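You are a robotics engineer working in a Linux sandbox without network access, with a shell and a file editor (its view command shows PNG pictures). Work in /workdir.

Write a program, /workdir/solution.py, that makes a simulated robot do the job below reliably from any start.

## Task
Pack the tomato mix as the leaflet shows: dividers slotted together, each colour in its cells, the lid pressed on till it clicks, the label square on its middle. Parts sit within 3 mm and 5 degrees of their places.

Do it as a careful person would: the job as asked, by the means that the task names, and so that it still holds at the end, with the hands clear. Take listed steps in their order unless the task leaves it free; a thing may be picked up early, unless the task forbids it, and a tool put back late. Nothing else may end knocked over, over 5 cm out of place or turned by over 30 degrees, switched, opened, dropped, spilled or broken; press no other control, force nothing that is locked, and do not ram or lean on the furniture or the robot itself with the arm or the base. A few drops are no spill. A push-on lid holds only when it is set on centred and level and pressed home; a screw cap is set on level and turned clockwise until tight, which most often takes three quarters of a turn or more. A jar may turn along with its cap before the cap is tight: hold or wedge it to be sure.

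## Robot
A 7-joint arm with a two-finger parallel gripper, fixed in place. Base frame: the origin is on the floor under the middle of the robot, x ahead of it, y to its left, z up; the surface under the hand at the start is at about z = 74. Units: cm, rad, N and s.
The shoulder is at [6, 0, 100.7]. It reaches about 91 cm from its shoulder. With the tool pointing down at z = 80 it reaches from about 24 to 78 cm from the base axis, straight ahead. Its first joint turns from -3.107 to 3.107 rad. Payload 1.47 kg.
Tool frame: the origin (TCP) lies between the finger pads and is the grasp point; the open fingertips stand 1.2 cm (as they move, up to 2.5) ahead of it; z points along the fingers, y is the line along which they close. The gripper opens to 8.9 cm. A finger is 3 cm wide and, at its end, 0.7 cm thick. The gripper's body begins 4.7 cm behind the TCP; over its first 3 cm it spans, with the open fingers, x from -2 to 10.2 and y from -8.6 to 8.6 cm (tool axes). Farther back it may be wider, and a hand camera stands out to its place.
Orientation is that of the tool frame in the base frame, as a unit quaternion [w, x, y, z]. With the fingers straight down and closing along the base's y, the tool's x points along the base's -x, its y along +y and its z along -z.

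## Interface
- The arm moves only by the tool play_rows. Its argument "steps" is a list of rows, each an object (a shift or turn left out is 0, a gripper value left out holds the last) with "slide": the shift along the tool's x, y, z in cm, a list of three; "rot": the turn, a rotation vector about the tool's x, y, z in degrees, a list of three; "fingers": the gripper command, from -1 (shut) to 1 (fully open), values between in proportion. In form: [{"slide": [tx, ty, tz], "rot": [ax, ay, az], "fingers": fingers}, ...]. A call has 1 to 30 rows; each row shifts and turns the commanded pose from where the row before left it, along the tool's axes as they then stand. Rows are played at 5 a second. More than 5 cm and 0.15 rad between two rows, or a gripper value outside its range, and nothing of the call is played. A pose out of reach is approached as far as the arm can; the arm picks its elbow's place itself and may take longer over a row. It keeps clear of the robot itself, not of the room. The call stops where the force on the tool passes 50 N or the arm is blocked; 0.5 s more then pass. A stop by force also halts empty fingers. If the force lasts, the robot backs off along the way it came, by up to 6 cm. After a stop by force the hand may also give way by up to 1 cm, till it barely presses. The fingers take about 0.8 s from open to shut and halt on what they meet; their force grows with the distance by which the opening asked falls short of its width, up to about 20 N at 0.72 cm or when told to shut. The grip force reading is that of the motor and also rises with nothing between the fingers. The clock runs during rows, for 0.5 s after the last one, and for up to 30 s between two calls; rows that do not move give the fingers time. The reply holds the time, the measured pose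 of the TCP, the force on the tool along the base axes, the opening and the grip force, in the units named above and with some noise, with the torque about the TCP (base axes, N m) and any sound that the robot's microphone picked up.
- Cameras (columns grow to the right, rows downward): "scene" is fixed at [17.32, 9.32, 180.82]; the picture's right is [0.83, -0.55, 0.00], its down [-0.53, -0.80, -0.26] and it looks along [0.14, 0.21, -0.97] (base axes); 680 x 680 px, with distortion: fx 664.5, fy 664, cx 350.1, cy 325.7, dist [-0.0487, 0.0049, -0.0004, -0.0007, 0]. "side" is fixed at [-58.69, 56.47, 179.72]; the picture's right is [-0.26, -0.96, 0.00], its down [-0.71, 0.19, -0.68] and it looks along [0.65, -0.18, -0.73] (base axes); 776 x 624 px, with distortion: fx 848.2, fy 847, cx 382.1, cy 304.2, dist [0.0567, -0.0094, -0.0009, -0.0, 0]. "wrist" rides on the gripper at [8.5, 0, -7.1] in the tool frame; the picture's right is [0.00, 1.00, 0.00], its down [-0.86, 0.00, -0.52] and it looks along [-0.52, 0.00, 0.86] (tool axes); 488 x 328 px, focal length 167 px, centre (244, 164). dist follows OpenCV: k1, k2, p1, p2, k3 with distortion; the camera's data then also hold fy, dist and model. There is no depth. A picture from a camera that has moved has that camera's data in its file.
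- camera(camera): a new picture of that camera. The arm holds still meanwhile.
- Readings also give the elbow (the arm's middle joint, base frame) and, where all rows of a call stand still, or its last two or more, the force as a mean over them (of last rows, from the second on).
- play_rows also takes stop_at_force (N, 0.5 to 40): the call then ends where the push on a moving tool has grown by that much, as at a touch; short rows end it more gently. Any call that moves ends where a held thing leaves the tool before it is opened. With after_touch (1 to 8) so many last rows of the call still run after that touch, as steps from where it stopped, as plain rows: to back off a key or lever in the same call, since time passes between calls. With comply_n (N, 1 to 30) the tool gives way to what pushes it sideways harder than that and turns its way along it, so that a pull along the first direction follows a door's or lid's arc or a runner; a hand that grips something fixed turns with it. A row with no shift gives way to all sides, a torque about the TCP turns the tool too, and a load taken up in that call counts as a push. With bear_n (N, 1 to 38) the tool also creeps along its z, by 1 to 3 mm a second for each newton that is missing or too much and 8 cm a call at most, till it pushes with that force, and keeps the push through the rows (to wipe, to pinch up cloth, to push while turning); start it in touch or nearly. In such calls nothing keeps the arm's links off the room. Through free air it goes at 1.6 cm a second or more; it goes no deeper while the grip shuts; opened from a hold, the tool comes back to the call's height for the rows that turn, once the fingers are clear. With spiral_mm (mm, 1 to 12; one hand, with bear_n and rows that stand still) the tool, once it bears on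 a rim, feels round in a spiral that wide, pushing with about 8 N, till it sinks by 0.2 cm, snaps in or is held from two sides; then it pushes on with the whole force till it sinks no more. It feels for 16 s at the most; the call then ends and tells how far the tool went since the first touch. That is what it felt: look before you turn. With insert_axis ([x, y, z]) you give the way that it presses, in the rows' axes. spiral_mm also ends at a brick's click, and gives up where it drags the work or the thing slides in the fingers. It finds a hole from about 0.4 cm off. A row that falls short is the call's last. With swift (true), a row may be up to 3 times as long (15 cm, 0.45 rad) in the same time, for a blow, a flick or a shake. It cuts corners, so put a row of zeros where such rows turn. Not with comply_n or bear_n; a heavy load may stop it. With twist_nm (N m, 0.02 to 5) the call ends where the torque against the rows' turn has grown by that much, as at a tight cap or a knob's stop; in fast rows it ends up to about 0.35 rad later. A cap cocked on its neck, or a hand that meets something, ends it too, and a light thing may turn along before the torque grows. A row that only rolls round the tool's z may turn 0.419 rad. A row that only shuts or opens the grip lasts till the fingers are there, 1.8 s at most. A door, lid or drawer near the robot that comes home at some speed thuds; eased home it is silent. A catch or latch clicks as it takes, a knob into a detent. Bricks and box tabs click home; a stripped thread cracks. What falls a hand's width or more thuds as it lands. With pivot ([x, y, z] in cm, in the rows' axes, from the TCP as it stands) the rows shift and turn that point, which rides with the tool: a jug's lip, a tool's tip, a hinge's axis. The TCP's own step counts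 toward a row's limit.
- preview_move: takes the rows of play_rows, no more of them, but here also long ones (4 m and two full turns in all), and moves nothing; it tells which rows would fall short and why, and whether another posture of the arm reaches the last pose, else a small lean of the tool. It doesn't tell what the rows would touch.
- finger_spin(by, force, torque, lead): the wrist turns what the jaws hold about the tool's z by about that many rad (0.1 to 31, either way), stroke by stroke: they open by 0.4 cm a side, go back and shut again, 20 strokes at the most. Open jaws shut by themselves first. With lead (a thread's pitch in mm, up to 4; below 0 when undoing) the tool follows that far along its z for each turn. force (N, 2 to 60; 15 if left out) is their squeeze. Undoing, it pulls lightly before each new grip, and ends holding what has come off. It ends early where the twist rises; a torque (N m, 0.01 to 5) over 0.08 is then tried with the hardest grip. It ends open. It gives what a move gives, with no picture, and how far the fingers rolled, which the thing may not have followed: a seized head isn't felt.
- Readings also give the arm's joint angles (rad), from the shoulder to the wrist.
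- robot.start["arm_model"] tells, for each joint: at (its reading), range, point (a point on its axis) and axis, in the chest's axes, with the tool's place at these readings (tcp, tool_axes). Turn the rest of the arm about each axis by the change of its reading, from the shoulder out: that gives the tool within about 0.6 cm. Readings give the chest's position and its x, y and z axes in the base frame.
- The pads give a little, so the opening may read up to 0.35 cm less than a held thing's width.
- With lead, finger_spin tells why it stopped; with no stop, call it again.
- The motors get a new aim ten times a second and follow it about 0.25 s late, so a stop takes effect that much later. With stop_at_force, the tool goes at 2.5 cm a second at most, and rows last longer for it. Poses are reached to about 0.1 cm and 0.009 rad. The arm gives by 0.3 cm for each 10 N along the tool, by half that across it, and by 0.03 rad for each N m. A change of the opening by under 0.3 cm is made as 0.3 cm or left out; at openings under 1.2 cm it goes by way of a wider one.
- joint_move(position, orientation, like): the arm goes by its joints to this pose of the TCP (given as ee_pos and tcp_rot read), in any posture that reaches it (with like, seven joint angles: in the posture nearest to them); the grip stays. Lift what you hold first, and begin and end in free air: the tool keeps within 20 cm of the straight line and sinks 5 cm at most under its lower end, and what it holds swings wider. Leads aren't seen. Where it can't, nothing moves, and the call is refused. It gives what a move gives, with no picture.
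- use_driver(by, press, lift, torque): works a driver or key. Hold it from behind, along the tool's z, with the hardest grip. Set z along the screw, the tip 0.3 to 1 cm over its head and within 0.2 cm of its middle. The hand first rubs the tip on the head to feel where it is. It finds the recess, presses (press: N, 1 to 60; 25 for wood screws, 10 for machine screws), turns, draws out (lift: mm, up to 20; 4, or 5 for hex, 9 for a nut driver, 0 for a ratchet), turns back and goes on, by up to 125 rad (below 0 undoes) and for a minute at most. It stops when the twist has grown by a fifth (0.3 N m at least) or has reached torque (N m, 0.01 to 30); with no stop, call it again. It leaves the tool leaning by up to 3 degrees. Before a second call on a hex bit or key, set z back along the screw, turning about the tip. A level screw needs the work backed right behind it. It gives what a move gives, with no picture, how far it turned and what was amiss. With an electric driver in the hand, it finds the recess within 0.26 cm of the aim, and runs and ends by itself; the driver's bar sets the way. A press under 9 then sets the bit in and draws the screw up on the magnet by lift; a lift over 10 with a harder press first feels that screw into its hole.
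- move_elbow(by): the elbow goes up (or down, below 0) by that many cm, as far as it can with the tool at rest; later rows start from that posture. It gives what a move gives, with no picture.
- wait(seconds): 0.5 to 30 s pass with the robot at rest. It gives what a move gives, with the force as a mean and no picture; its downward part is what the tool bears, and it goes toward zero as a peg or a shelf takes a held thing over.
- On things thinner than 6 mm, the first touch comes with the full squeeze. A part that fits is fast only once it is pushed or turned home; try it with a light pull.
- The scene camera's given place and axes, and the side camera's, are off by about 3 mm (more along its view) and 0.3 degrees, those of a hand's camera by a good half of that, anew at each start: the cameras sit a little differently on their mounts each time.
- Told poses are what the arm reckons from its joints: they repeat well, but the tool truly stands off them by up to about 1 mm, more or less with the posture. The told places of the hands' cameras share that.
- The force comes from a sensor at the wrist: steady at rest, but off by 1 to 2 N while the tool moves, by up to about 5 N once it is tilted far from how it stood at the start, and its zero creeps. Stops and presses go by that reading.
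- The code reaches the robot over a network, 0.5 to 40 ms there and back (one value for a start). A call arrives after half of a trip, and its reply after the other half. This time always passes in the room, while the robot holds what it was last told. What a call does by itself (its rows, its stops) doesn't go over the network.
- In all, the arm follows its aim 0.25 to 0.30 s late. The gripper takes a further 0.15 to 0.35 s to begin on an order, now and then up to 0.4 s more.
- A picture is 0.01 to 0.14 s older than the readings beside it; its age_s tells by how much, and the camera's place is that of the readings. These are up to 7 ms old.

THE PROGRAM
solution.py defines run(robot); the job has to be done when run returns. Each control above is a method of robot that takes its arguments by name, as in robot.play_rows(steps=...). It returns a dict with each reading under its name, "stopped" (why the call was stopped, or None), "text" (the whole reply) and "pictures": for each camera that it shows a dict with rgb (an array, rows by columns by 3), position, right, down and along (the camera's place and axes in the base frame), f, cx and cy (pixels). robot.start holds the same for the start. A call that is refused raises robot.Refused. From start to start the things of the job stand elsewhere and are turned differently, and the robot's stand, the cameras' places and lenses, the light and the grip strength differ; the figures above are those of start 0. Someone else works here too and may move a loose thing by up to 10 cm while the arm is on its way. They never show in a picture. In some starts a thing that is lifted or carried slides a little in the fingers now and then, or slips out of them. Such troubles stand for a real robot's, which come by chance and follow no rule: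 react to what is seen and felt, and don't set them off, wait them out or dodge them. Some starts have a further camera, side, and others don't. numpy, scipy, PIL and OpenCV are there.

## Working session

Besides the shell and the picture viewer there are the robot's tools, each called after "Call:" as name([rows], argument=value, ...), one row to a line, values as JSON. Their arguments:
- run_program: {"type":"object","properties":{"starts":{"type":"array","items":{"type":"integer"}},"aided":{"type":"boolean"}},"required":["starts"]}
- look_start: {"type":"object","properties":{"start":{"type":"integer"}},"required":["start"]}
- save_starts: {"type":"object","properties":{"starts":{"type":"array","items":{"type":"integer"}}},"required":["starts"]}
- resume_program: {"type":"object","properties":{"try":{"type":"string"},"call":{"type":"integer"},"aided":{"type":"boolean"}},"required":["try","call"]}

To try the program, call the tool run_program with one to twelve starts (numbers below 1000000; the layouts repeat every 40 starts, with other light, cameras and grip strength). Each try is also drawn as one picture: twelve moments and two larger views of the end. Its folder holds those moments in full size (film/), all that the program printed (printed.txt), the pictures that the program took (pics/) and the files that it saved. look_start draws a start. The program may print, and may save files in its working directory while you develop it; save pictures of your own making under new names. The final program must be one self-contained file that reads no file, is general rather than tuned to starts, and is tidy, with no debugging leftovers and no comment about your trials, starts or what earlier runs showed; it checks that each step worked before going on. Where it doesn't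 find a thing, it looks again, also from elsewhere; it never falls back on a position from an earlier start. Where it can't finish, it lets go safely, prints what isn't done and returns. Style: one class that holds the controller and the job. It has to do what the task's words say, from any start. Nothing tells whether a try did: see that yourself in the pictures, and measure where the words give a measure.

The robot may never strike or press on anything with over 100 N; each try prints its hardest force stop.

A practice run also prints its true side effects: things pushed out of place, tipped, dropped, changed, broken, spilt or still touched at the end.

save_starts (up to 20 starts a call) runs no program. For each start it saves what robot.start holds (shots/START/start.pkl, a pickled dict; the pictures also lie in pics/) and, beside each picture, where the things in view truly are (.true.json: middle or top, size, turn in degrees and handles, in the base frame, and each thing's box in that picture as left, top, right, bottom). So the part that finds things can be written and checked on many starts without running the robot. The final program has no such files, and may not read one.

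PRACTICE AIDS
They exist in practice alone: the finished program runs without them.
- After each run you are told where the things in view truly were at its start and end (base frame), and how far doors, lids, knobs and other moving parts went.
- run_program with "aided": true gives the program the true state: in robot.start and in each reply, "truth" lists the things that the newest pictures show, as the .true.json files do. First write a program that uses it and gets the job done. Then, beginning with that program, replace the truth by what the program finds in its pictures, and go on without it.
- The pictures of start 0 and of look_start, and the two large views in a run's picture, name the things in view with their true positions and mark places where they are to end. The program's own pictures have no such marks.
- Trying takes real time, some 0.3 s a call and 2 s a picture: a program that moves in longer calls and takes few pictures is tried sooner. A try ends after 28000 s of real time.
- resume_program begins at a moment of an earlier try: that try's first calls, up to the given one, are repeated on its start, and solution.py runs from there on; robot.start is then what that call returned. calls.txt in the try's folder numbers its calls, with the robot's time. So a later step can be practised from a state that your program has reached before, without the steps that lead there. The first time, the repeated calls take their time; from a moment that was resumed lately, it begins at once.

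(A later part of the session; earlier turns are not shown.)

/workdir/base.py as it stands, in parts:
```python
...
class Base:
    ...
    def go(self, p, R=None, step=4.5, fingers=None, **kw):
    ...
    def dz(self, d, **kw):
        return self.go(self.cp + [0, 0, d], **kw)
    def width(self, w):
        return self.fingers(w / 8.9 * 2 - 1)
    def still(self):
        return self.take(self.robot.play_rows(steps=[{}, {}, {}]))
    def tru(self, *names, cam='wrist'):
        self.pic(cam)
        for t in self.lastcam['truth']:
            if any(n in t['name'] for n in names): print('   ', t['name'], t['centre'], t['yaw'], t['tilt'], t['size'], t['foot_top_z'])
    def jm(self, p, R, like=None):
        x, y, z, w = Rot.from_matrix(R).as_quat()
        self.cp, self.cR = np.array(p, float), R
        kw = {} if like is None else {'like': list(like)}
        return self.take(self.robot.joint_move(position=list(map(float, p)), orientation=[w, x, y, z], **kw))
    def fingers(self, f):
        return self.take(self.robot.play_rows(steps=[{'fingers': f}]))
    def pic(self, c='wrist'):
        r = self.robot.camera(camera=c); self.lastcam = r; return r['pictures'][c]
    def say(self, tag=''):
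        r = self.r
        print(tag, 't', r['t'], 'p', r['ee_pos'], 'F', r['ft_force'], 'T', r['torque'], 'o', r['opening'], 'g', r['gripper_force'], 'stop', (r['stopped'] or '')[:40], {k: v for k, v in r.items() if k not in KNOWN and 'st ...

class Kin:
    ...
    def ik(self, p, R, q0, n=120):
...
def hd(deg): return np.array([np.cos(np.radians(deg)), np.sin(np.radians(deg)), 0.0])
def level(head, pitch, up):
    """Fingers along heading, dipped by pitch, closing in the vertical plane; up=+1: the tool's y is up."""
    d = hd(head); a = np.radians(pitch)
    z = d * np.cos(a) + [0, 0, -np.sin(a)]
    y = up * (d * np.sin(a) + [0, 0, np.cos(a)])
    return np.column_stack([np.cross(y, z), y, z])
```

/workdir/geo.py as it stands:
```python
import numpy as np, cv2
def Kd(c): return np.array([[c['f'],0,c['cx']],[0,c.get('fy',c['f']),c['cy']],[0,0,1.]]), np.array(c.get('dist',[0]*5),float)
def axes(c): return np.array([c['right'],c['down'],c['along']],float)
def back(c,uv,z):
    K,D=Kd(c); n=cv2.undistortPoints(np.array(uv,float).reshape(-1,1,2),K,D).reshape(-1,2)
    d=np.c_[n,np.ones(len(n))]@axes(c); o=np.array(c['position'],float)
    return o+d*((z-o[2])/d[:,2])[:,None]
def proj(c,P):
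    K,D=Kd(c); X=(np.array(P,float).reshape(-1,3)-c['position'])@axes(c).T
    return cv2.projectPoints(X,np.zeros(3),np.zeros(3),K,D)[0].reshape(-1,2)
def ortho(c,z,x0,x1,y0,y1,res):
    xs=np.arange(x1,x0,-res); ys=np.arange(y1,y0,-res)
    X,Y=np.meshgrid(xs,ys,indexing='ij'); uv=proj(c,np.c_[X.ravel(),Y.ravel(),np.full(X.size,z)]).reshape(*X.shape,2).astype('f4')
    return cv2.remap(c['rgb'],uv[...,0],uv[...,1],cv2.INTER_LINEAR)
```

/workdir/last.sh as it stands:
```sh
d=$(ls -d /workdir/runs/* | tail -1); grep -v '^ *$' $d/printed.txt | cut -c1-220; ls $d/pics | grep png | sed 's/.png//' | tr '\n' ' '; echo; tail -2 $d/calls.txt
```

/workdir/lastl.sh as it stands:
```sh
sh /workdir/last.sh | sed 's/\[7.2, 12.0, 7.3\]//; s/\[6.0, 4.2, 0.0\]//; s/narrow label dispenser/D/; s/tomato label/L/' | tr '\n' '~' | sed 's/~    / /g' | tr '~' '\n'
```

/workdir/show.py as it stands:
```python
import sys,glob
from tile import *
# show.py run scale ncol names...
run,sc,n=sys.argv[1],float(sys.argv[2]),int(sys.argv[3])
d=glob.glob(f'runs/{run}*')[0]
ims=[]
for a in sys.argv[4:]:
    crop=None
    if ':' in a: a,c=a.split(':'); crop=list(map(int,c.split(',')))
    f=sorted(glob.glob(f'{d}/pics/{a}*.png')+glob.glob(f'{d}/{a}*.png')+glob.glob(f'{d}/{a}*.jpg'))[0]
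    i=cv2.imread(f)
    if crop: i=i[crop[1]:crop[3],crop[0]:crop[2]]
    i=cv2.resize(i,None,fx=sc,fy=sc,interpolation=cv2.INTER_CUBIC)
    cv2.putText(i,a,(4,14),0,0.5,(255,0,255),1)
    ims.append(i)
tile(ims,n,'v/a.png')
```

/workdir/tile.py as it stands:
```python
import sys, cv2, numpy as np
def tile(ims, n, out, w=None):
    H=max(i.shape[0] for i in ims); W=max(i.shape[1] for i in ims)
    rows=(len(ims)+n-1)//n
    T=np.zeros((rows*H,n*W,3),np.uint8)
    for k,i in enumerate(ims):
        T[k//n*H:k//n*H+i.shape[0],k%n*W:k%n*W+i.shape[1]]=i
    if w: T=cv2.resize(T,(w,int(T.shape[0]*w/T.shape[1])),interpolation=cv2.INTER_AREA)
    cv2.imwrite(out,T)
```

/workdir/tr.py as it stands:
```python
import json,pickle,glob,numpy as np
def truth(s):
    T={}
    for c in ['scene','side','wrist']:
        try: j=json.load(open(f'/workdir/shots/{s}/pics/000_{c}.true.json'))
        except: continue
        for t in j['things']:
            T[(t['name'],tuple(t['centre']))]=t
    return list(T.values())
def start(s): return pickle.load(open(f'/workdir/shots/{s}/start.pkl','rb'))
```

View /workdir/v/a.png

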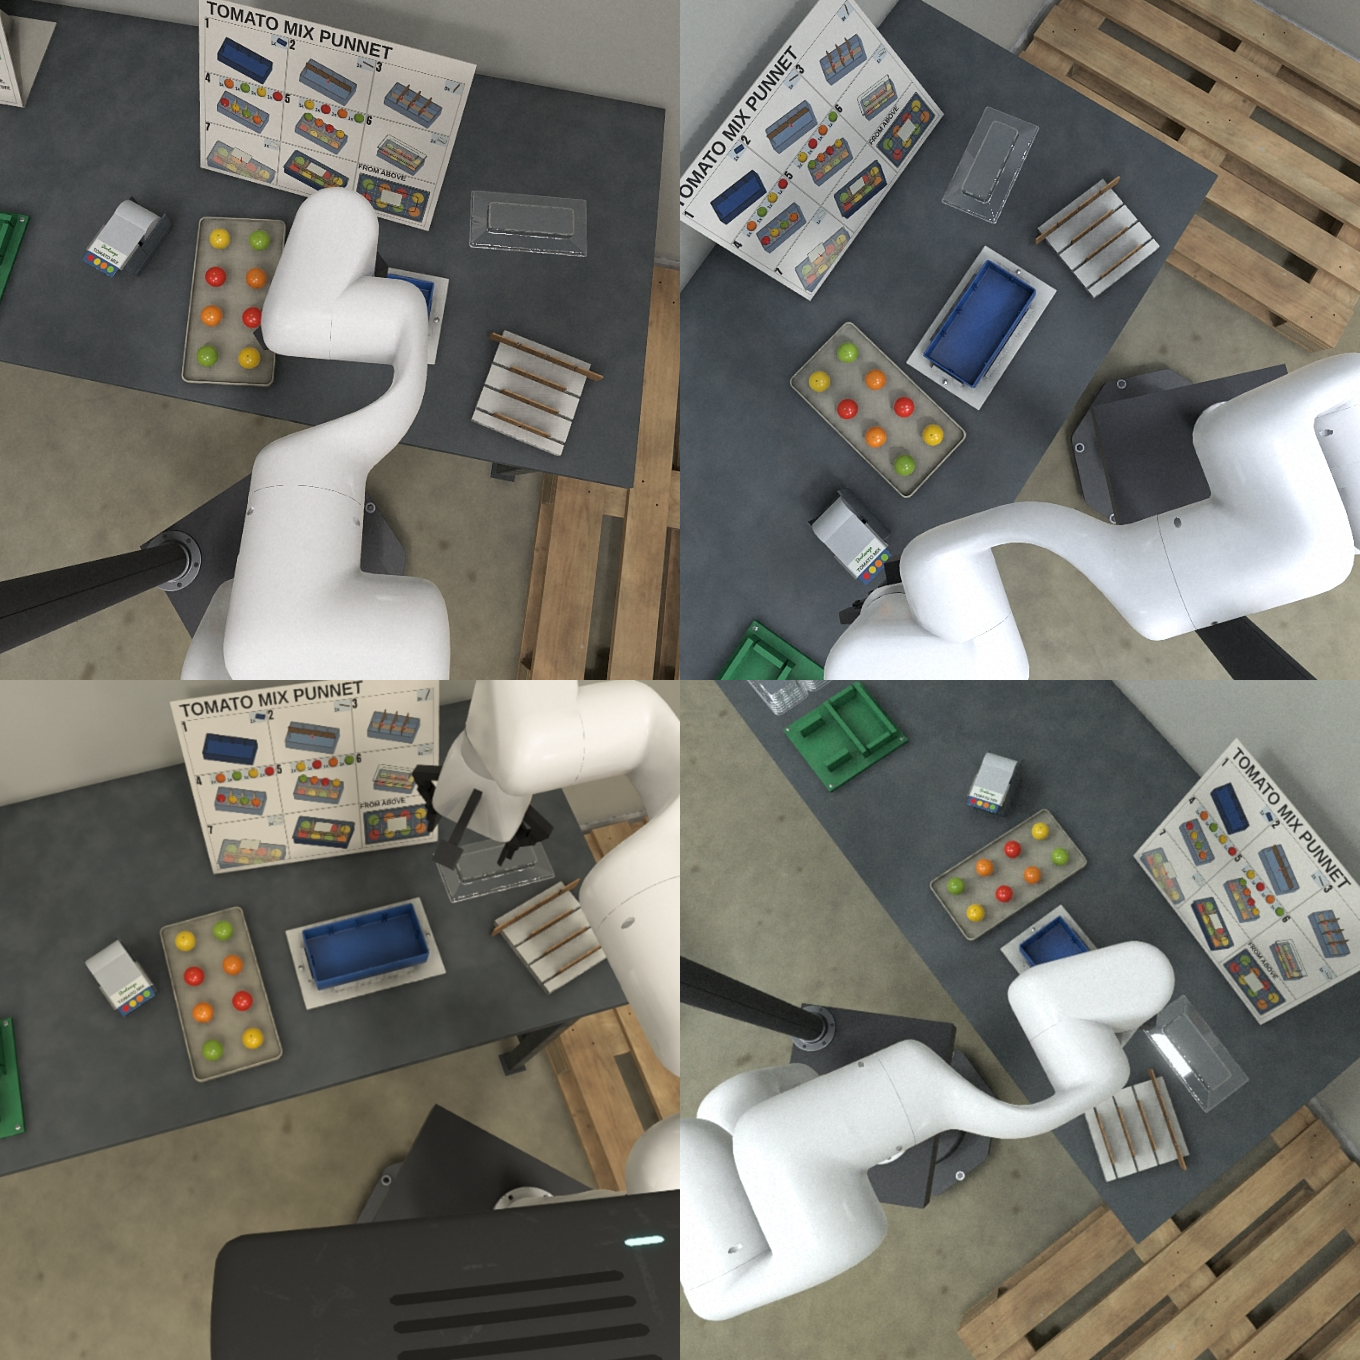

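```bash
cd /workdir; cat > explore.py <<'EOF'
def run(robot):
    b = Base(robot)
    L = np.array([5.4, 62.8, 81.0]); ly = -64
    d = hd(ly + 90); up = np.array([0, 0, 1.0]); s = hd(ly)
    edge = L - d * 0.7
    def pose(off, pitch=5, rv=(0, 0, 0), **kw):
        R = Rot.from_rotvec(np.radians(rv)).as_matrix() @ level(ly + 90, pitch, 1)
        b.go(edge + off - R[:, 2] * (2.47 + 0.25), R, **{'step': 0.3, **kw})
    pose(-2 * d, step=3); pose(0 * d, step=1); b.still(); F0 = np.array(b.r['mean force']); T0 = np.array(b.r['torque'])
    def rep(tag, cam='wrist'):
        b.still(); F = np.array(b.r['mean force']) - F0; T = np.array(b.r['torque']) - T0
        print(tag, 'F', round(F @ d, 1), round(F @ s, 1), round(F[2], 1), 'T', round(T @ d, 2), round(T @ s, 2), round(T[2], 2), b.r['opening'], b.r.get('heard')); b.tru('label', cam=cam)
    b.fingers(-1); rep('grip')
    for a in (-2, -4, -6):
        pose(up * abs(a) * 0.04, rv=d * a); rep('roll%d' % a)
    pose(up * 3 - d * 3, step=5); rep('off')
    pose(up * 15 - d * 3, step=5)
    C = np.array([37.6, 33.9, 80.0]); d = hd(45); s = hd(-45)
    al = 55
    R = level(45, al, 1)
    far = C + 2.1 * d
    def lay(th, dz=0):
        h = far + 2.8 * (-d * np.cos(np.radians(th)) + up * np.sin(np.radians(th))) + up * dz
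        return h - R[:, 2] * 2.72
    q, e = b.K.ik(lay(al, 12), R, [0.8, -0.3, 0, 1.0, 0, 0.5, 1.57]); print(q.round(2), e)
    b.jm(lay(al, 12), R, q); b.say(); b.pic('scene'); b.pic('side')
    b.go(lay(al, 0.5)); b.still(); F0 = np.array(b.r['mean force']); T0 = np.array(b.r['torque']); rep('above')
    for th in (55, 45, 35, 25, 15, 8, 4):
        b.go(lay(th), step=0.3); rep('th%d' % th)
    b.pic('scene'); b.pic('side')
    b.width(0.6); rep('open')
    b.go(b.cp - R[:, 2] * 1.0, step=0.3); rep('back')
    b.go(b.cp - R[:, 2] * 1.0, step=0.3); rep('back')
    b.go(b.cp - R[:, 2] * 4.0); rep('back')
    b.pic('scene'); b.pic('side')
    print(' '*2000)
EOF
cat base.py explore.py > solution.py
```

```text
(no output)
```

Call:
resume_program(try="011_start0", call=312, aided=true)

```text
start 0: the program ran to its end; ended at 415 s after 63 calls; force stops 0; side effects: mix label is still touched; picture: runs/017_start0/film.png
truly, at the start (base frame, cm): long divider middle [56.3, 10.7, 76.1], turned -56.0 degrees; short divider middle [46.3, 4.0, 76.1], turned -56.0 degrees; short divider middle [49.7, 6.3, 76.1], turned -56.0 degrees; short divider middle [53.0, 8.5, 76.1], turned -56.0 degrees; cocktail tomato middle [20.3, 42.6, 76.0], turned -126.0 degrees; cocktail tomato middle [22.9, 57.6, 76.0], turned -79.0 degrees; cocktail tomato middle [10.8, 41.2, 76.0], turned -32.0 degrees; cocktail tomato middle [24.3, 48.1, 76.0], turned 15.0 degrees; cocktail tomato middle [28.4, 53.6, 76.0], turned 62.0 degrees; cocktail tomato middle [14.8, 46.6, 76.0], turned 109.0 degrees; cocktail tomato middle [18.9, 52.1, 76.0], turned 156.0 degrees; cocktail tomato middle [16.3, 37.1, 76.0], turned -157.0 degrees; tomato label middle [5.4, 62.8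, 81.0], turned -64.0 degrees; domed lid middle [69.4, 31.2, 75.0], turned 141.0 degrees; cell punnet middle [37.5, 33.9, 76.6], turned -45.0 degrees; pulp tray middle [19.6, 47.4, 74.7], turned -36.0 degrees
truly, at the end (base frame, cm): long divider middle [37.6, 33.9, 76.5], turned -45.0 degrees; short divider middle [41.1, 30.5, 76.5], turned 45.0 degrees; short divider middle [37.6, 33.9, 76.5], turned 45.0 degrees; short divider middle [34.2, 37.4, 76.5], turned 45.0 degrees; cocktail tomato middle [30.8, 37.3, 76.6], turned -127.0 degrees; cocktail tomato middle [44.1, 30.7, 76.6], turned -83.0 degrees; cocktail tomato middle [37.6, 30.7, 76.6], turned -28.0 degrees; cocktail tomato middle [40.8, 27.2, 76.6], turned 9.0 degrees; cocktail tomato middle [34.0, 40.8, 76.6], turned 66.0 degrees; cocktail tomato middle [37.4, 37.4, 76.6], turned 107.0 degrees; cocktail tomato middle [40.5, 33.8, 76.6], turned 156.0 degrees; cocktail tomato middle [34.3, 34.0, 76.6], turned -159.0 degrees; tomato label middle [34.7, 31.2, 84.3], turned -45.0 degrees; domed lid middle [37.6, 33.9, 79.0], turned 135.0 degrees; cell punnet middle [37.6, 33.9, 76.6], turned -45.0 degrees; pulp tray middle [19.6, 47.4, 74.7], turned -36.0 degrees
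] [80.0, 81.3]
open F 0.0 0.8 1.8 T 0.1 0.07 0.06 0.44 None
    tomato label [37.8, 34.3, 80.6] -45.0 13 [6.0, 4.2, 0.0] [80.0, 81.2]
back F -0.1 0.4 -0.2 T 0.06 0.06 0.05 0.57 None
    tomato label [37.2, 33.7, 81.0] -45.0 26 [6.0, 4.2, 0.0] [80.0, 81.9]
back F -0.1 0.8 0.4 T 0.11 -0.02 0.08 0.57 None
    tomato label [36.6, 33.2, 81.4] -45.0 39 [6.0, 4.2, 0.0] [80.0, 82.7]
back F 0.2 0.3 0.2 T 0.04 -0.03 0.04 0.57 None
    tomato label [34.7, 31.2, 84.3] -45.0 55 [6.0, 4.2, 0.0] [82.5, 86.0]
```

```bash
cd /workdir; sh lastl.sh
```

```text
grip F -0.1 -0.3 0.4 T -0.04 0.02 -0.09 0.05 None L [5.4, 62.8, 81.1] -64.0 0  [81.0, 81.2] D [10.5, 65.4, 77.6] -64.0 0  [74.0, 81.2]
roll-2 F -0.5 0.5 -0.0 T 0.31 0.03 0.02 0.13 None L [5.4, 62.9, 81.1] -64.0 0  [81.0, 81.3] D [10.5, 65.4, 77.6] -64.0 0  [74.0, 81.2]
roll-4 F -0.5 0.1 -0.0 T 0.01 0.06 0.02 0.05 None L [5.4, 62.9, 81.4] -64.0 12  [80.9, 81.9] D [10.5, 65.4, 77.6] -64.0 0  [74.0, 81.2]
roll-6 F -0.5 0.6 0.2 T 0.01 0.03 0.06 0.05 None L [5.3, 62.9, 81.8] -64.0 26  [80.8, 82.7] D [10.5, 65.4, 77.6] -64.0 0  [74.0, 81.2]
off F -0.3 0.4 -0.1 T 0.0 0.02 0.04 0.05 None L [2.7, 61.6, 83.9] -64.0 6  [83.6, 84.1] D [10.5, 65.4, 77.6] -64.0 0  [74.0, 81.2]
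[ 0.82 -0.36 -0.    2.68 -0.09  0.21 -1.46] 1.1426360236850085e-05
 t 386.6 p [36.8, 33.21, 96.55] F [0.0, 1.3, 0.4] T [-0.19, 0.02, -0.09] o 0.05 g 16.2 stop  {}
above F -0.0 -0.0 0.0 T 0.0 0.01 -0.01 0.05 None L [38.1, 34.6, 82.1] -46.0 56  [80.3, 83.9]
th55 F -0.2 0.5 0.3 T 0.07 0.01 0.06 0.05 None L [38.2, 34.7, 81.7] -46.0 52  [80.0, 83.4]
th45 F -0.1 0.0 0.2 T 0.02 0.01 0.03 0.05 None L [38.1, 34.6, 81.6] -46.0 45  [80.0, 83.1]
th35 F -0.2 0.6 0.2 T 0.08 0.02 0.06 0.05 None L [38.0, 34.4, 81.4] -46.0 37  [80.0, 82.7]
th25 F -0.2 0.4 -0.0 T 0.04 0.06 0.05 0.05 None L [37.8, 34.3, 81.2] -46.0 30  [80.0, 82.4]
th15 F 0.1 0.3 0.1 T 0.05 -0.01 0.04 0.05 None L [37.8, 34.3, 80.9] -46.0 22  [80.0, 81.9]
th8 F -0.3 0.2 0.0 T 0.04 0.06 0.03 0.05 None L [37.8, 34.2, 80.8] -46.0 10  [80.0, 81.5]
th4 F -0.3 0.4 0.2 T 0.08 0.02 0.06 0.05 None L [37.8, 34.2, 80.7] -46.0 2  [80.0, 81.3]
open F 0.0 0.8 1.8 T 0.1 0.07 0.06 0.44 None L [37.8, 34.3, 80.6] -45.0 13  [80.0, 81.2]
back F -0.1 0.4 -0.2 T 0.06 0.06 0.05 0.57 None L [37.2, 33.7, 81.0] -45.0 26  [80.0, 81.9]
back F -0.1 0.8 0.4 T 0.11 -0.02 0.08 0.57 None L [36.6, 33.2, 81.4] -45.0 39  [80.0, 82.7]
back F 0.2 0.3 0.2 T 0.04 -0.03 0.04 0.57 None L [34.7, 31.2, 84.3] -45.0 55  [82.5, 86.0]
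364_wrist 367_wrist 370_wrist 374_wrist 377_wrist 380_scene 381_side 385_wrist 388_wrist 391_wrist 394_wrist 397_wrist 400_wrist 403_wrist 406_wrist 407_scene 408_side 411_wrist 414_wrist 417_wrist 420_wrist 421_scene 422_side 
374 414.9 s camera
375 414.9 s camera
```

```bash
cd /workdir; sed -n 352,364p runs/017_start0/calls.txt; cat > explore.py <<'EOF'
def run(robot):
    b = Base(robot)
    up = np.array([0, 0, 1.0])
    C = np.array([37.6, 33.9, 80.0]); d = hd(45); s = hd(-45)
    far = C + 2.1 * d
    b.still(); F0 = np.array(b.r['mean force']); T0 = np.array(b.r['torque'])
    def rep(tag, cam='wrist'):
        b.still(); F = np.array(b.r['mean force']) - F0; T = np.array(b.r['torque']) - T0
        print(tag, 'F', round(F @ d, 1), round(F @ s, 1), round(F[2], 1), 'T', round(T @ d, 2), round(T @ s, 2), round(T[2], 2), b.r['opening'], b.r.get('heard'), b.p.round(2)); b.tru('label', cam=cam)
    def pose(h, al, w=0, **kw):
        R = level(45, al, 1)
        b.go(h - R[:, 2] * 2.72 + R[:, 1] * w / 2, R, **{'step': 0.5, **kw})
    H = C - 0.7 * d
    for al in (70, 90, 100):
        pose(H + up * 0.15, al); rep('al%d' % al)
    w = 1.8
    for ww in (0.6, 1.2, 1.8):
        b.width(ww); pose(H + up * 0.15, 100, ww); rep('w%.1f' % ww)
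    for z in (0.0, -0.15, -0.3, -0.45):
        pose(H + up * z, 100, w); rep('z%.2f' % z)
    b.pic('scene'); b.pic('side')
    pose(H + up * 0.15, 100, w); rep('up')
    for k in (0.2, 0.4, 0.7, 1.0, 1.5):
        pose(H + up * 0.15 - d * k, 100, w); rep('back%.1f' % k)
    b.dz(4); rep('up')
    b.pic('scene'); b.pic('side')
    print(' '*2000)
EOF
cat base.py explore.py > solution.py
```

```text
352 401.1 s play_rows
353 401.1 s camera
354 402.0 s play_rows
355 403.2 s play_rows
356 403.2 s camera
357 403.9 s play_rows
358 405.1 s play_rows
359 405.1 s camera
360 405.1 s camera
361 405.1 s camera
362 406.5 s play_rows
363 407.6 s play_rows
364 407.6 s camera
```

Call:
resume_program(try="017_start0", call=358, aided=true)

```text
start 0: the program ran to its end; ended at 445 s after 59 calls; force stops 0; side effects: none; picture: runs/018_start0/film.png
truly, at the start (base frame, cm): long divider middle [56.3, 10.7, 76.1], turned -56.0 degrees; short divider middle [46.3, 4.0, 76.1], turned -56.0 degrees; short divider middle [49.7, 6.3, 76.1], turned -56.0 degrees; short divider middle [53.0, 8.5, 76.1], turned -56.0 degrees; cocktail tomato middle [20.3, 42.6, 76.0], turned -126.0 degrees; cocktail tomato middle [22.9, 57.6, 76.0], turned -79.0 degrees; cocktail tomato middle [10.8, 41.2, 76.0], turned -32.0 degrees; cocktail tomato middle [24.3, 48.1, 76.0], turned 15.0 degrees; cocktail tomato middle [28.4, 53.6, 76.0], turned 62.0 degrees; cocktail tomato middle [14.8, 46.6, 76.0], turned 109.0 degrees; cocktail tomato middle [18.9, 52.1, 76.0], turned 156.0 degrees; cocktail tomato middle [16.3, 37.1, 76.0], turned -157.0 degrees; tomato label middle [5.4, 62.8, 81.0], turned -64.0 degrees; domed lid middle [69.4, 31.2, 75.0], turned 141.0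 degrees; cell punnet middle [37.5, 33.9, 76.6], turned -45.0 degrees; pulp tray middle [19.6, 47.4, 74.7], turned -36.0 degrees
truly, at the end (base frame, cm): long divider middle [37.6, 33.9, 76.5], turned -45.0 degrees; short divider middle [41.0, 30.5, 76.5], turned 45.0 degrees; short divider middle [37.5, 33.9, 76.5], turned 45.0 degrees; short divider middle [34.1, 37.4, 76.5], turned 45.0 degrees; cocktail tomato middle [30.8, 37.3, 76.6], turned -127.0 degrees; cocktail tomato middle [44.1, 30.7, 76.6], turned -83.0 degrees; cocktail tomato middle [37.5, 30.7, 76.6], turned -28.0 degrees; cocktail tomato middle [40.8, 27.2, 76.6], turned 9.0 degrees; cocktail tomato middle [33.9, 40.8, 76.6], turned 66.0 degrees; cocktail tomato middle [37.3, 37.4, 76.6], turned 107.0 degrees; cocktail tomato middle [40.4, 33.8, 76.6], turned 157.0 degrees; cocktail tomato middle [34.2, 34.0, 76.6], turned -158.0 degrees; tomato label middle [37.4, 33.9, 80.1], turned -45.0 degrees; domed lid middle [37.6, 33.9, 79.0], turned 135.0 degrees; cell punnet middle [37.6, 33.9, 76.6], turned -45.0 degrees; pulp tray middle [19.6, 47.4, 74.7], turned -36.0 degrees

    tomato label [37.8, 34.3, 80.7] -45.0 0 [6.0, 4.2, 0.0] [80.0, 81.4]
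back1.0 F -0.3 1.9 2.3 T 0.14 0.25 0.08 1.77 None [37.36 33.75 82.78]
    tomato label [37.7, 34.2, 80.7] -45.0 0 [6.0, 4.2, 0.0] [80.0, 81.3]
back1.5 F -0.0 1.5 2.1 T 0.17 0.24 0.08 1.77 None [36.99 33.35 82.78]
    tomato label [37.4, 33.9, 80.1] -45.0 0 [6.0, 4.2, 0.0] [80.0, 80.2]
up F -1.3 1.4 -0.2 T 0.13 0.19 0.07 1.77 None [37.02 33.33 86.67]
    tomato label [37.4, 33.9, 80.1] -45.0 0 [6.0, 4.2, 0.0] [80.0, 80.2]
```

```bash
cd /workdir; sh lastl.sh
```

```text
al70 F -2.9 0.4 0.7 T -0.01 0.05 0.05 0.05 None [36.44 32.69 82.69] L [37.8, 34.3, 80.7] -45.0 0  [80.0, 81.4]
al90 F -1.9 1.1 -0.7 T 0.08 0.22 0.09 0.05 None [37.08 33.39 82.87] L [37.9, 34.5, 80.7] -45.0 0  [80.0, 81.5]
al100 F -1.4 1.6 -0.7 T 0.11 0.14 0.09 0.05 None [37.39 33.74 82.82] L [37.9, 34.5, 80.7] -45.0 0  [80.0, 81.4]
w0.6 F -2.0 1.4 0.1 T 0.16 0.13 0.07 0.6 None [37.63 33.96 82.81] L [37.9, 34.4, 80.7] -45.0 0  [80.0, 81.4]
w1.2 F -1.8 1.5 0.1 T 0.16 0.13 0.07 1.25 None [37.81 34.14 82.77] L [37.9, 34.4, 80.7] -44.0 0  [80.0, 81.4]
w1.8 F -3.0 0.8 1.7 T 0.16 0.14 0.06 1.77 None [38.04 34.37 82.75] L [37.9, 34.5, 80.7] -45.0 0  [80.0, 81.4]
z0.00 F -2.6 1.2 3.3 T 0.16 0.18 0.06 1.77 None [38.09 34.38 82.71] L [37.9, 34.5, 80.7] -45.0 0  [80.0, 81.3]
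z-0.15 F -2.4 1.0 4.5 T 0.14 0.17 0.06 1.79 None [38.16 34.45 82.66] L [37.9, 34.5, 80.6] -45.0 0  [80.0, 81.2]
z-0.30 F -1.9 0.8 5.9 T 0.14 0.2 0.07 1.85 None [38.21 34.48 82.62] L [37.9, 34.5, 80.5] -45.0 0  [80.0, 81.0]
z-0.45 F -1.3 1.7 7.7 T 0.13 0.19 0.09 1.87 None [38.25 34.53 82.58] L [37.9, 34.5, 80.4] -45.0 0  [80.0, 80.8]
up F -2.9 0.9 1.7 T 0.17 0.11 0.07 1.77 None [38.07 34.35 82.76] L [37.9, 34.5, 80.7] -45.0 0  [80.0, 81.4]
back0.2 F -1.8 2.1 2.2 T 0.16 0.13 0.06 1.72 None [38.01 34.28 82.78] L [37.9, 34.5, 80.7] -45.0 0  [80.0, 81.5]
back0.4 F 0.0 1.4 1.7 T 0.13 0.19 0.08 1.77 None [37.82 34.13 82.79] L [37.9, 34.4, 80.7] -45.0 0  [80.0, 81.5]
back0.7 F 0.4 1.3 2.4 T 0.16 0.19 0.08 1.77 None [37.58 33.91 82.79] L [37.8, 34.3, 80.7] -45.0 0  [80.0, 81.4]
back1.0 F -0.3 1.9 2.3 T 0.14 0.25 0.08 1.77 None [37.36 33.75 82.78] L [37.7, 34.2, 80.7] -45.0 0  [80.0, 81.3]
back1.5 F -0.0 1.5 2.1 T 0.17 0.24 0.08 1.77 None [36.99 33.35 82.78] L [37.4, 33.9, 80.1] -45.0 0  [80.0, 80.2]
up F -1.3 1.4 -0.2 T 0.13 0.19 0.07 1.77 None [37.02 33.33 86.67] L [37.4, 33.9, 80.1] -45.0 0  [80.0, 80.2]
411_wrist 414_wrist 417_wrist 421_wrist 426_wrist 430_wrist 433_wrist 436_wrist 439_wrist 442_wrist 443_scene 444_side 447_wrist 450_wrist 453_wrist 456_wrist 459_wrist 462_wrist 465_wrist 466_scene 467_side 
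416 444.7 s camera
417 444.7 s camera
```

```bash
cd /workdir; python3 show.py 018 2.6 3 421_wrist:150,100,350,260 430_wrist:150,100,350,260 442_wrist:150,100,350,260 456_wrist:150,100,350,260 462_wrist:150,100,350,260 465_wrist:150,100,350,260
```

```text
(no output)
```

View /workdir/v/a.png

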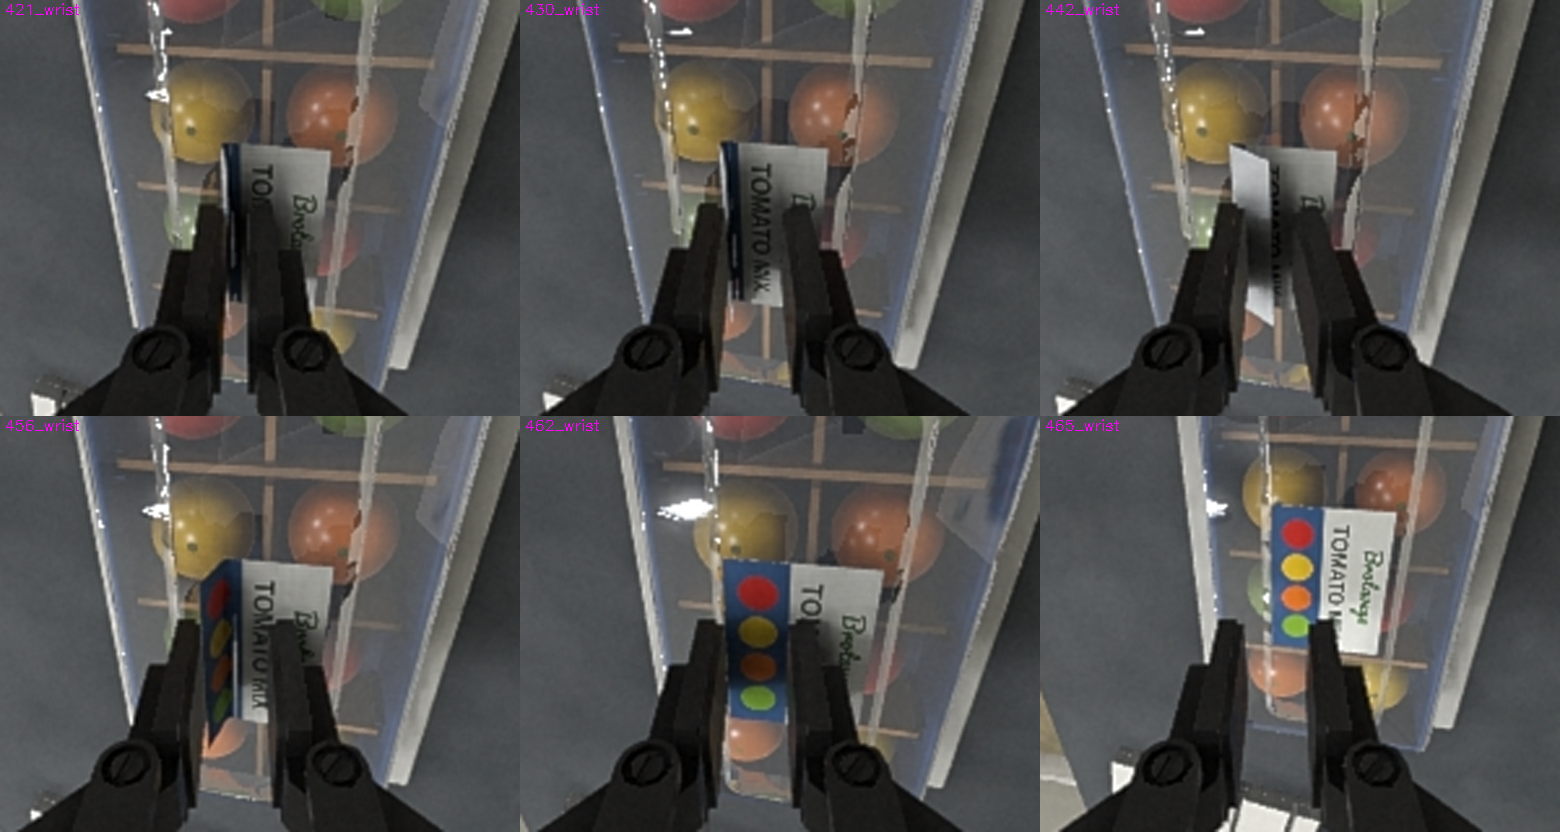

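```bash
cd /workdir; cat > tab.py <<'EOF'
from tr import *
from geo import *
def w(a,m=360): return (a+m/2)%m-m/2
for s in range(40):
    T={}
    for t in truth(s): T.setdefault(t['name'],[]).append(t)
    st=start(s); sh=np.array([6,0.])
    def pol(t):
        v=np.array(t['centre'][:2])-sh; return np.hypot(*v),np.degrees(np.arctan2(v[1],v[0]))
    P=T['cell punnet'][0]; psi=P['yaw']; c=np.array(P['centre'][:2]); ex=np.array([np.cos(np.radians(psi)),np.sin(np.radians(psi))]); ey=np.array([-ex[1],ex[0]])
    def loc(t): v=np.array(t['centre'][:2])-c; return '(%3.0f,%3.0f,%4.0f)'%(v@ex,v@ey,w(t['yaw']-psi,180))
    o=f"{s:2d} z{P['foot_top_z'][0]} P r%2.0f az%4.0f psi{psi:5.0f}"%pol(P)
    for n,k in (('domed lid','Lid'),('long divider','Long'),('tomato label','Lab')):
        if n in T:
            t=T[n][0]; r,a=pol(t); rel=w(t['yaw']-a,180) if k!='Lab' else w(t['yaw']+90-a)
            o+=f" |{k} r{r:4.1f} rel{rel:4.0f} {loc(t)}"
    if 'cocktail tomato' in T: o+=' |tom r%.0f'%max(pol(t)[0] for t in T['cocktail tomato'])
    if 'pulp tray' in T: o+=loc(T['pulp tray'][0])
    c_=st['pictures']['scene']; H,W=c_['rgb'].shape[:2]
    m=min(min(*proj(c_,t['centre'])[0],W-proj(c_,t['centre'])[0][0],H-proj(c_,t['centre'])[0][1]) for n in T for t in T[n] if 'leaf' not in n and 'card' not in n)
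    print(o,'m%.0f'%m, st['chest position'][2], 'side' in st['pictures'])
EOF
python3 tab.py; python3 -c "
from tr import *
n=set()
for s in range(40):
    for t in truth(s): n.add((t['name'],tuple(t['size'])))
print(n)"
```

```text
 0 z74.6 P r46 az  47 psi  -45 |Lid r70.7 rel -65 ( 24, 21,   6) |Long r51.4 rel -68 ( 30, -3, -11) |Lab r62.8 rel -65 (-43, -2, -19) |tom r60(-22, -3,   9) m104 100.72 True
 1 z74.6 P r56 az  42 psi  -45 |Lid r75.5 rel -55 ( 32, 11,   7) |Long r62.3 rel -64 ( 31, -4,  -8) |Lab r76.1 rel -38 (-41, 10,  -8) |tom r70 m99 100.7 True
{('domed lid', (20.5, 10.8, 2.1)), ('short divider', (9.3, 0.2, 3.0)), ('pulp tray', (15.0, 29.0, 1.4)), ('cell punnet', (19.8, 10.0, 4.0)), ('leaflet', (42.0, 19.3, 26.5)), ('tomato label', (6.0, 4.2, 0.0)), ('cocktail tomato', (3.6, 3.4, 3.2)), ('divider rack', (15.0, 16.0, 1.5)), ('narrow label dispenser', (7.2, 12.0, 7.3)), ('long divider', (19.0, 0.2, 3.0))}Traceback (most recent call last):
  File "/workdir/tab.py", line 10, in <module>
    P=T['cell punnet'][0]; psi=P['yaw']; c=np.array(P['centre'][:2]); ex=np.array([np.cos(np.radians(psi)),np.sin(np.radians(psi))]); ey=np.array([-ex[1],ex[0]])
      ~^^^^^^^^^^^^^^^
KeyError: 'cell punnet'
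```

```bash
cd /workdir; sed -i "s/    P=T\['cell punnet'\]\[0\]; psi/    if 'cell punnet' not in T: print(s,'no punnet',list(T)); continue\n    P=T['cell punnet'][0]; psi/" tab.py; python3 tab.py
```

```text
 0 z74.6 P r46 az  47 psi  -45 |Lid r70.7 rel -65 ( 24, 21,   6) |Long r51.4 rel -68 ( 30, -3, -11) |Lab r62.8 rel -65 (-43, -2, -19) |tom r60(-22, -3,   9) m104 100.72 True
 1 z74.6 P r56 az  42 psi  -45 |Lid r75.5 rel -55 ( 32, 11,   7) |Long r62.3 rel -64 ( 31, -4,  -8) |Lab r76.1 rel -38 (-41, 10,  -8) |tom r70 m99 100.7 True
2 no punnet ['long divider', 'short divider', 'cocktail tomato', 'tomato label', 'domed lid', 'narrow label dispenser', 'pulp tray']
 3 z74.6 P r40 az -11 psi  -90 |Lid r61.0 rel -60 ( 23, 13,   0) |Long r52.0 rel -41 ( 26, -0,   8) |Lab r57.3 rel -11 (-37, 10,  20) |tom r54 m132 100.71 True
 4 z74.6 P r48 az  59 psi  -45 |Lid r69.9 rel  -7 ( 35, 20,  64) |Long r45.7 rel -70 ( 26, -3,   2) |Lab r78.1 rel -65 (-43, 10, -21) |tom r66(-22, -1,  -3) m104 100.7 True
5 no punnet ['long divider', 'short divider', 'cocktail tomato', 'tomato label', 'domed lid', 'narrow label dispenser', 'pulp tray']
 6 z74.6 P r47 az  53 psi  -45 |Lid r63.7 rel  87 (  1, 17,   2) |Long r50.5 rel -38 ( 25,  1,  31) |Lab r69.5 rel  -8 (-37,  8,  31) |tom r63 m127 100.69 True
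 7 z74.6 P r50 az   9 psi  -90 |Lid r76.5 rel -76 ( 25, 25,   1) |Long r57.6 rel -70 ( 33,  2,  -6) |Lab r66.2 rel -80 (-44, -8, -28) |tom r67 m101 100.71 True
8 no punnet ['long divider', 'short divider', 'cocktail tomato', 'tomato label', 'domed lid', 'pulp tray']
 9 z74.6 P r53 az  58 psi  -45 |Lid r63.9 rel -75 ( 28, 11,   0) |Long r54.4 rel -53 ( 31, -0,  16) |Lab r72.1 rel -23 (-39,  0,  22) |tom r74 m104 100.71 True
10 z74.6 P r46 az  47 psi  -45 |Lid r66.4 rel  85 ( 29, 14, -29) |Long r53.3 rel -62 ( 32, -2,  -7) |Lab r70.5 rel  -7 (-38, 12,  27) |tom r61 m109 100.7 True
11 z74.6 P r48 az  59 psi  -45 |Lid r68.1 rel -10 ( 33, 18,  61) |Long r48.0 rel -76 ( 34, -4, -13) |Lab r66.0 rel -24 (-40, -5,  28) |tom r69 m111 100.69 True
12 z74.6 P r46 az  47 psi  -45 |Lid r61.2 rel -68 ( 26, 10,  -2) |Long r53.2 rel -75 ( 32, -3, -20) |Lab r66.1 rel  -2 (-37,  7,  34) |tom r66 m115 100.71 True
13 z74.6 P r40 az   4 psi  -90 |Lid r55.8 rel  83 ( 15, 15, -19) |Long r44.6 rel -76 ( 27, -2, -19) |Lab r61.7 rel -15 (-40,  6,  28) |tom r60(-23,  3,  -2) m121 100.73 True
14 z74.6 P r61 az  42 psi  -45 |Lid r85.0 rel -43 ( 29, 17,  25) |Long r65.1 rel -52 ( 28, -4,  10) |Lab r75.3 rel  -5 (-37,  6,  22) |tom r73 m110 100.68 True
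15 z74.6 P r52 az  52 psi  -45 |Lid r63.7 rel -80 ( 25, 10,  -7) |Long r54.3 rel -65 ( 32, -3,  -2) |Lab r75.1 rel -32 (-38,  9,   5) |tom r70(-22,  0,  -1) m113 100.7 True
16 z74.6 P r40 az  -4 psi  -90 |Lid r68.9 rel  85 ( 35, 18, -38) |Long r49.0 rel -55 ( 25,  1,   1) |Lab r53.9 rel -67 (-44, -5, -16) |tom r55(-26, -0, -10) m88 100.7 True
17 no punnet ['long divider', 'short divider', 'cocktail tomato', 'tomato label', 'domed lid', 'pulp tray']
18 z74.6 P r56 az  42 psi  -45 |Lid r85.4 rel  66 ( 30, 22, -47) |Long r59.2 rel -66 ( 24, -4,  -3) |Lab r74.0 rel -22 (-38,  9,   6) |tom r70(-24, -1,   6) m133 100.7 True
19 no punnet ['long divider', 'short divider', 'cocktail tomato', 'tomato label', 'domed lid', 'narrow label dispenser', 'pulp tray']
20 z74.6 P r52 az  52 psi  -45 |Lid r81.2 rel  13 ( 34, 25,  84) |Long r52.3 rel -79 ( 27, -3, -11) |Lab r71.0 rel -53 (-43, -1,  -8) |tom r71 m75 100.69 True
21 no punnet ['long divider', 'short divider', 'cocktail tomato', 'tomato label', 'domed lid', 'narrow label dispenser', 'pulp tray']
22 z74.6 P r52 az  52 psi  -45 |Lid r68.1 rel  82 (  9, 17, -10) |Long r50.5 rel -70 ( 25, -4,  -1) |Lab r77.3 rel -35 (-37, 13,  -1) |tom r68 m115 100.71 True
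23 z74.6 P r51 az  41 psi  -45 |Lid r70.8 rel -74 ( 18, 16,  -1) |Long r64.8 rel -73 ( 31,  4, -15) |Lab r58.6 rel -20 (-37, -3,  15) |tom r68(-23,  3,   1) m156 100.69 True
24 z74.6 P r46 az  41 psi  -45 |Lid r62.7 rel  20 ( 19, 12,  89) |Long r51.4 rel -55 ( 24, -2,   3) |Lab r52.8 rel -21 (-39, -8,  22) |tom r58(-23, -3,  -6) m122 100.7 True
25 no punnet ['long divider', 'short divider', 'cocktail tomato', 'tomato label', 'domed lid']
26 no punnet ['long divider', 'short divider', 'cocktail tomato', 'tomato label', 'domed lid', 'narrow label dispenser', 'pulp tray']
27 z74.6 P r53 az  58 psi  -45 |Lid r74.3 rel  53 ( 31, 20, -52) |Long r52.1 rel -66 ( 31, -3,   3) |Lab r75.1 rel -31 (-40,  3,  13) |tom r75 m102 100.71 True
28 no punnet ['long divider', 'short divider', 'cocktail tomato', 'tomato label', 'domed lid', 'pulp tray', 'narrow label dispenser']
29 z74.6 P r40 az  -4 psi  -90 |Lid r61.6 rel -60 ( 31, 12,  -2) |Long r50.3 rel -59 ( 31, -2, -10) |Lab r58.1 rel -44 (-40,  5,  -4) |tom r55 m118 100.69 True
30 z74.6 P r40 az   4 psi  -90 |Lid r62.6 rel -39 ( 24, 19,  31) |Long r47.6 rel -84 ( 30, -1, -29) |Lab r65.3 rel -49 (-41,  9,  -7) |tom r56 m115 100.69 True
31 z74.6 P r61 az -47 psi -135 |Lid r84.6 rel  10 ( 36, 14,  73) |Long r63.6 rel -61 ( 26, -4,   3) |Lab r82.7 rel -59 (-44, 10, -28) |tom r73(-25, -4,   5) m119 100.7 True
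32 z74.6 P r51 az  41 psi  -45 |Lid r66.7 rel -66 ( 23, 10,   1) |Long r60.0 rel -78 ( 31, -2, -23) |Lab r67.6 rel -46 (-44,  3,  -9) |tom r77 m100 100.7 True
33 no punnet ['long divider', 'short divider', 'cocktail tomato', 'tomato label', 'domed lid', 'pulp tray', 'narrow label dispenser']
34 z74.6 P r57 az  37 psi  -45 |Lid r85.2 rel -28 ( 33, 19,  33) |Long r64.8 rel -60 ( 26, -1,  -2) |Lab r59.0 rel -31 (-42, -8,   4) |tom r67 m106 100.68 True
35 z74.6 P r51 az  41 psi  -45 |Lid r73.0 rel -48 ( 24, 17,  20) |Long r61.7 rel -76 ( 32, -0, -21) |Lab r65.3 rel -72 (-43,  0, -34) |tom r66 m118 100.69 True
36 z74.6 P r46 az  47 psi  -45 |Lid r66.0 rel -52 ( 31, 13,  12) |Long r51.0 rel -58 ( 31, -5,  -3) |Lab r57.2 rel -25 (-41, -8,  23) |tom r61 m116 100.69 True
37 z74.6 P r40 az -11 psi  -90 |Lid r63.8 rel -61 ( 29, 12,  -6) |Long r49.7 rel -63 ( 26, -3, -16) |Lab r58.7 rel   2 (-39, 10,  34) |tom r58 m124 100.7 True
38 z74.6 P r53 az  58 psi  -45 |Lid r70.5 rel -79 ( 30, 17,  -4) |Long r57.2 rel  85 ( 33,  2, -27) |Lab r77.8 rel -38 (-38,  8,   2) |tom r77 m90 100.7 True
39 z74.6 P r46 az  41 psi  -45 |Lid r71.4 rel -35 ( 34, 15,  24) |Long r55.0 rel -45 ( 26,  0,  12) |Lab r56.5 rel -67 (-43, -6, -23) |tom r61 m104 100.71 True
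```

```bash
cd /workdir; python3 - <<'EOF'
from tr import *
def w(a,m=360): return (a+m/2)%m-m/2
for s in range(40):
    T={}
    for t in truth(s): T.setdefault(t['name'],[]).append(t)
    if 'leaflet' in T and 'cell punnet' in T:
        P=T['cell punnet'][0]; psi=P['yaw']; c=np.array(P['centre'][:2]); ex=np.array([np.cos(np.radians(psi)),np.sin(np.radians(psi))]); ey=np.array([-ex[1],ex[0]])
        def loc(t): v=np.array(t['centre'][:2])-c; return '(%3.0f,%3.0f,%4.0f)'%(v@ex,v@ey,w(t['yaw']-psi,180))
        print(s,[loc(t) for t in T['leaflet']])
import cv2
from tile import tile
from geo import *
ims=[]
for s in (6,22,14,18,31,20,38,24):
    c=start(s)['pictures']['scene']
    T={t['name']:t for t in truth(s)}; P=T['cell punnet']; psi=np.radians(P['yaw']); ex=np.array([np.cos(psi),np.sin(psi)]); ey=np.array([-ex[1],ex[0]])
    U,V=np.meshgrid(np.arange(-60,55,.2),np.arange(50,-20,-.2))
    Q=np.array(P['centre'][:2])+U[...,None]*ex+V[...,None]*ey
    uv=proj(c,np.c_[Q.reshape(-1,2),np.full(U.size,74.5)]).reshape(*U.shape,2).astype('f4')
    i=cv2.remap(c['rgb'],uv[...,0],uv[...,1],1)[...,::-1].copy(); cv2.putText(i,str(s),(5,20),0,.7,(255,0,255),2); ims.append(i)
tile(ims,2,'v/a.png')
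EOF
```

```text
10 ['(  4, 37,   2)']
11 ['( -1, 35,   2)']
27 ['( -4, 31,  -5)']
39 ['( -1, 29,   5)']
```

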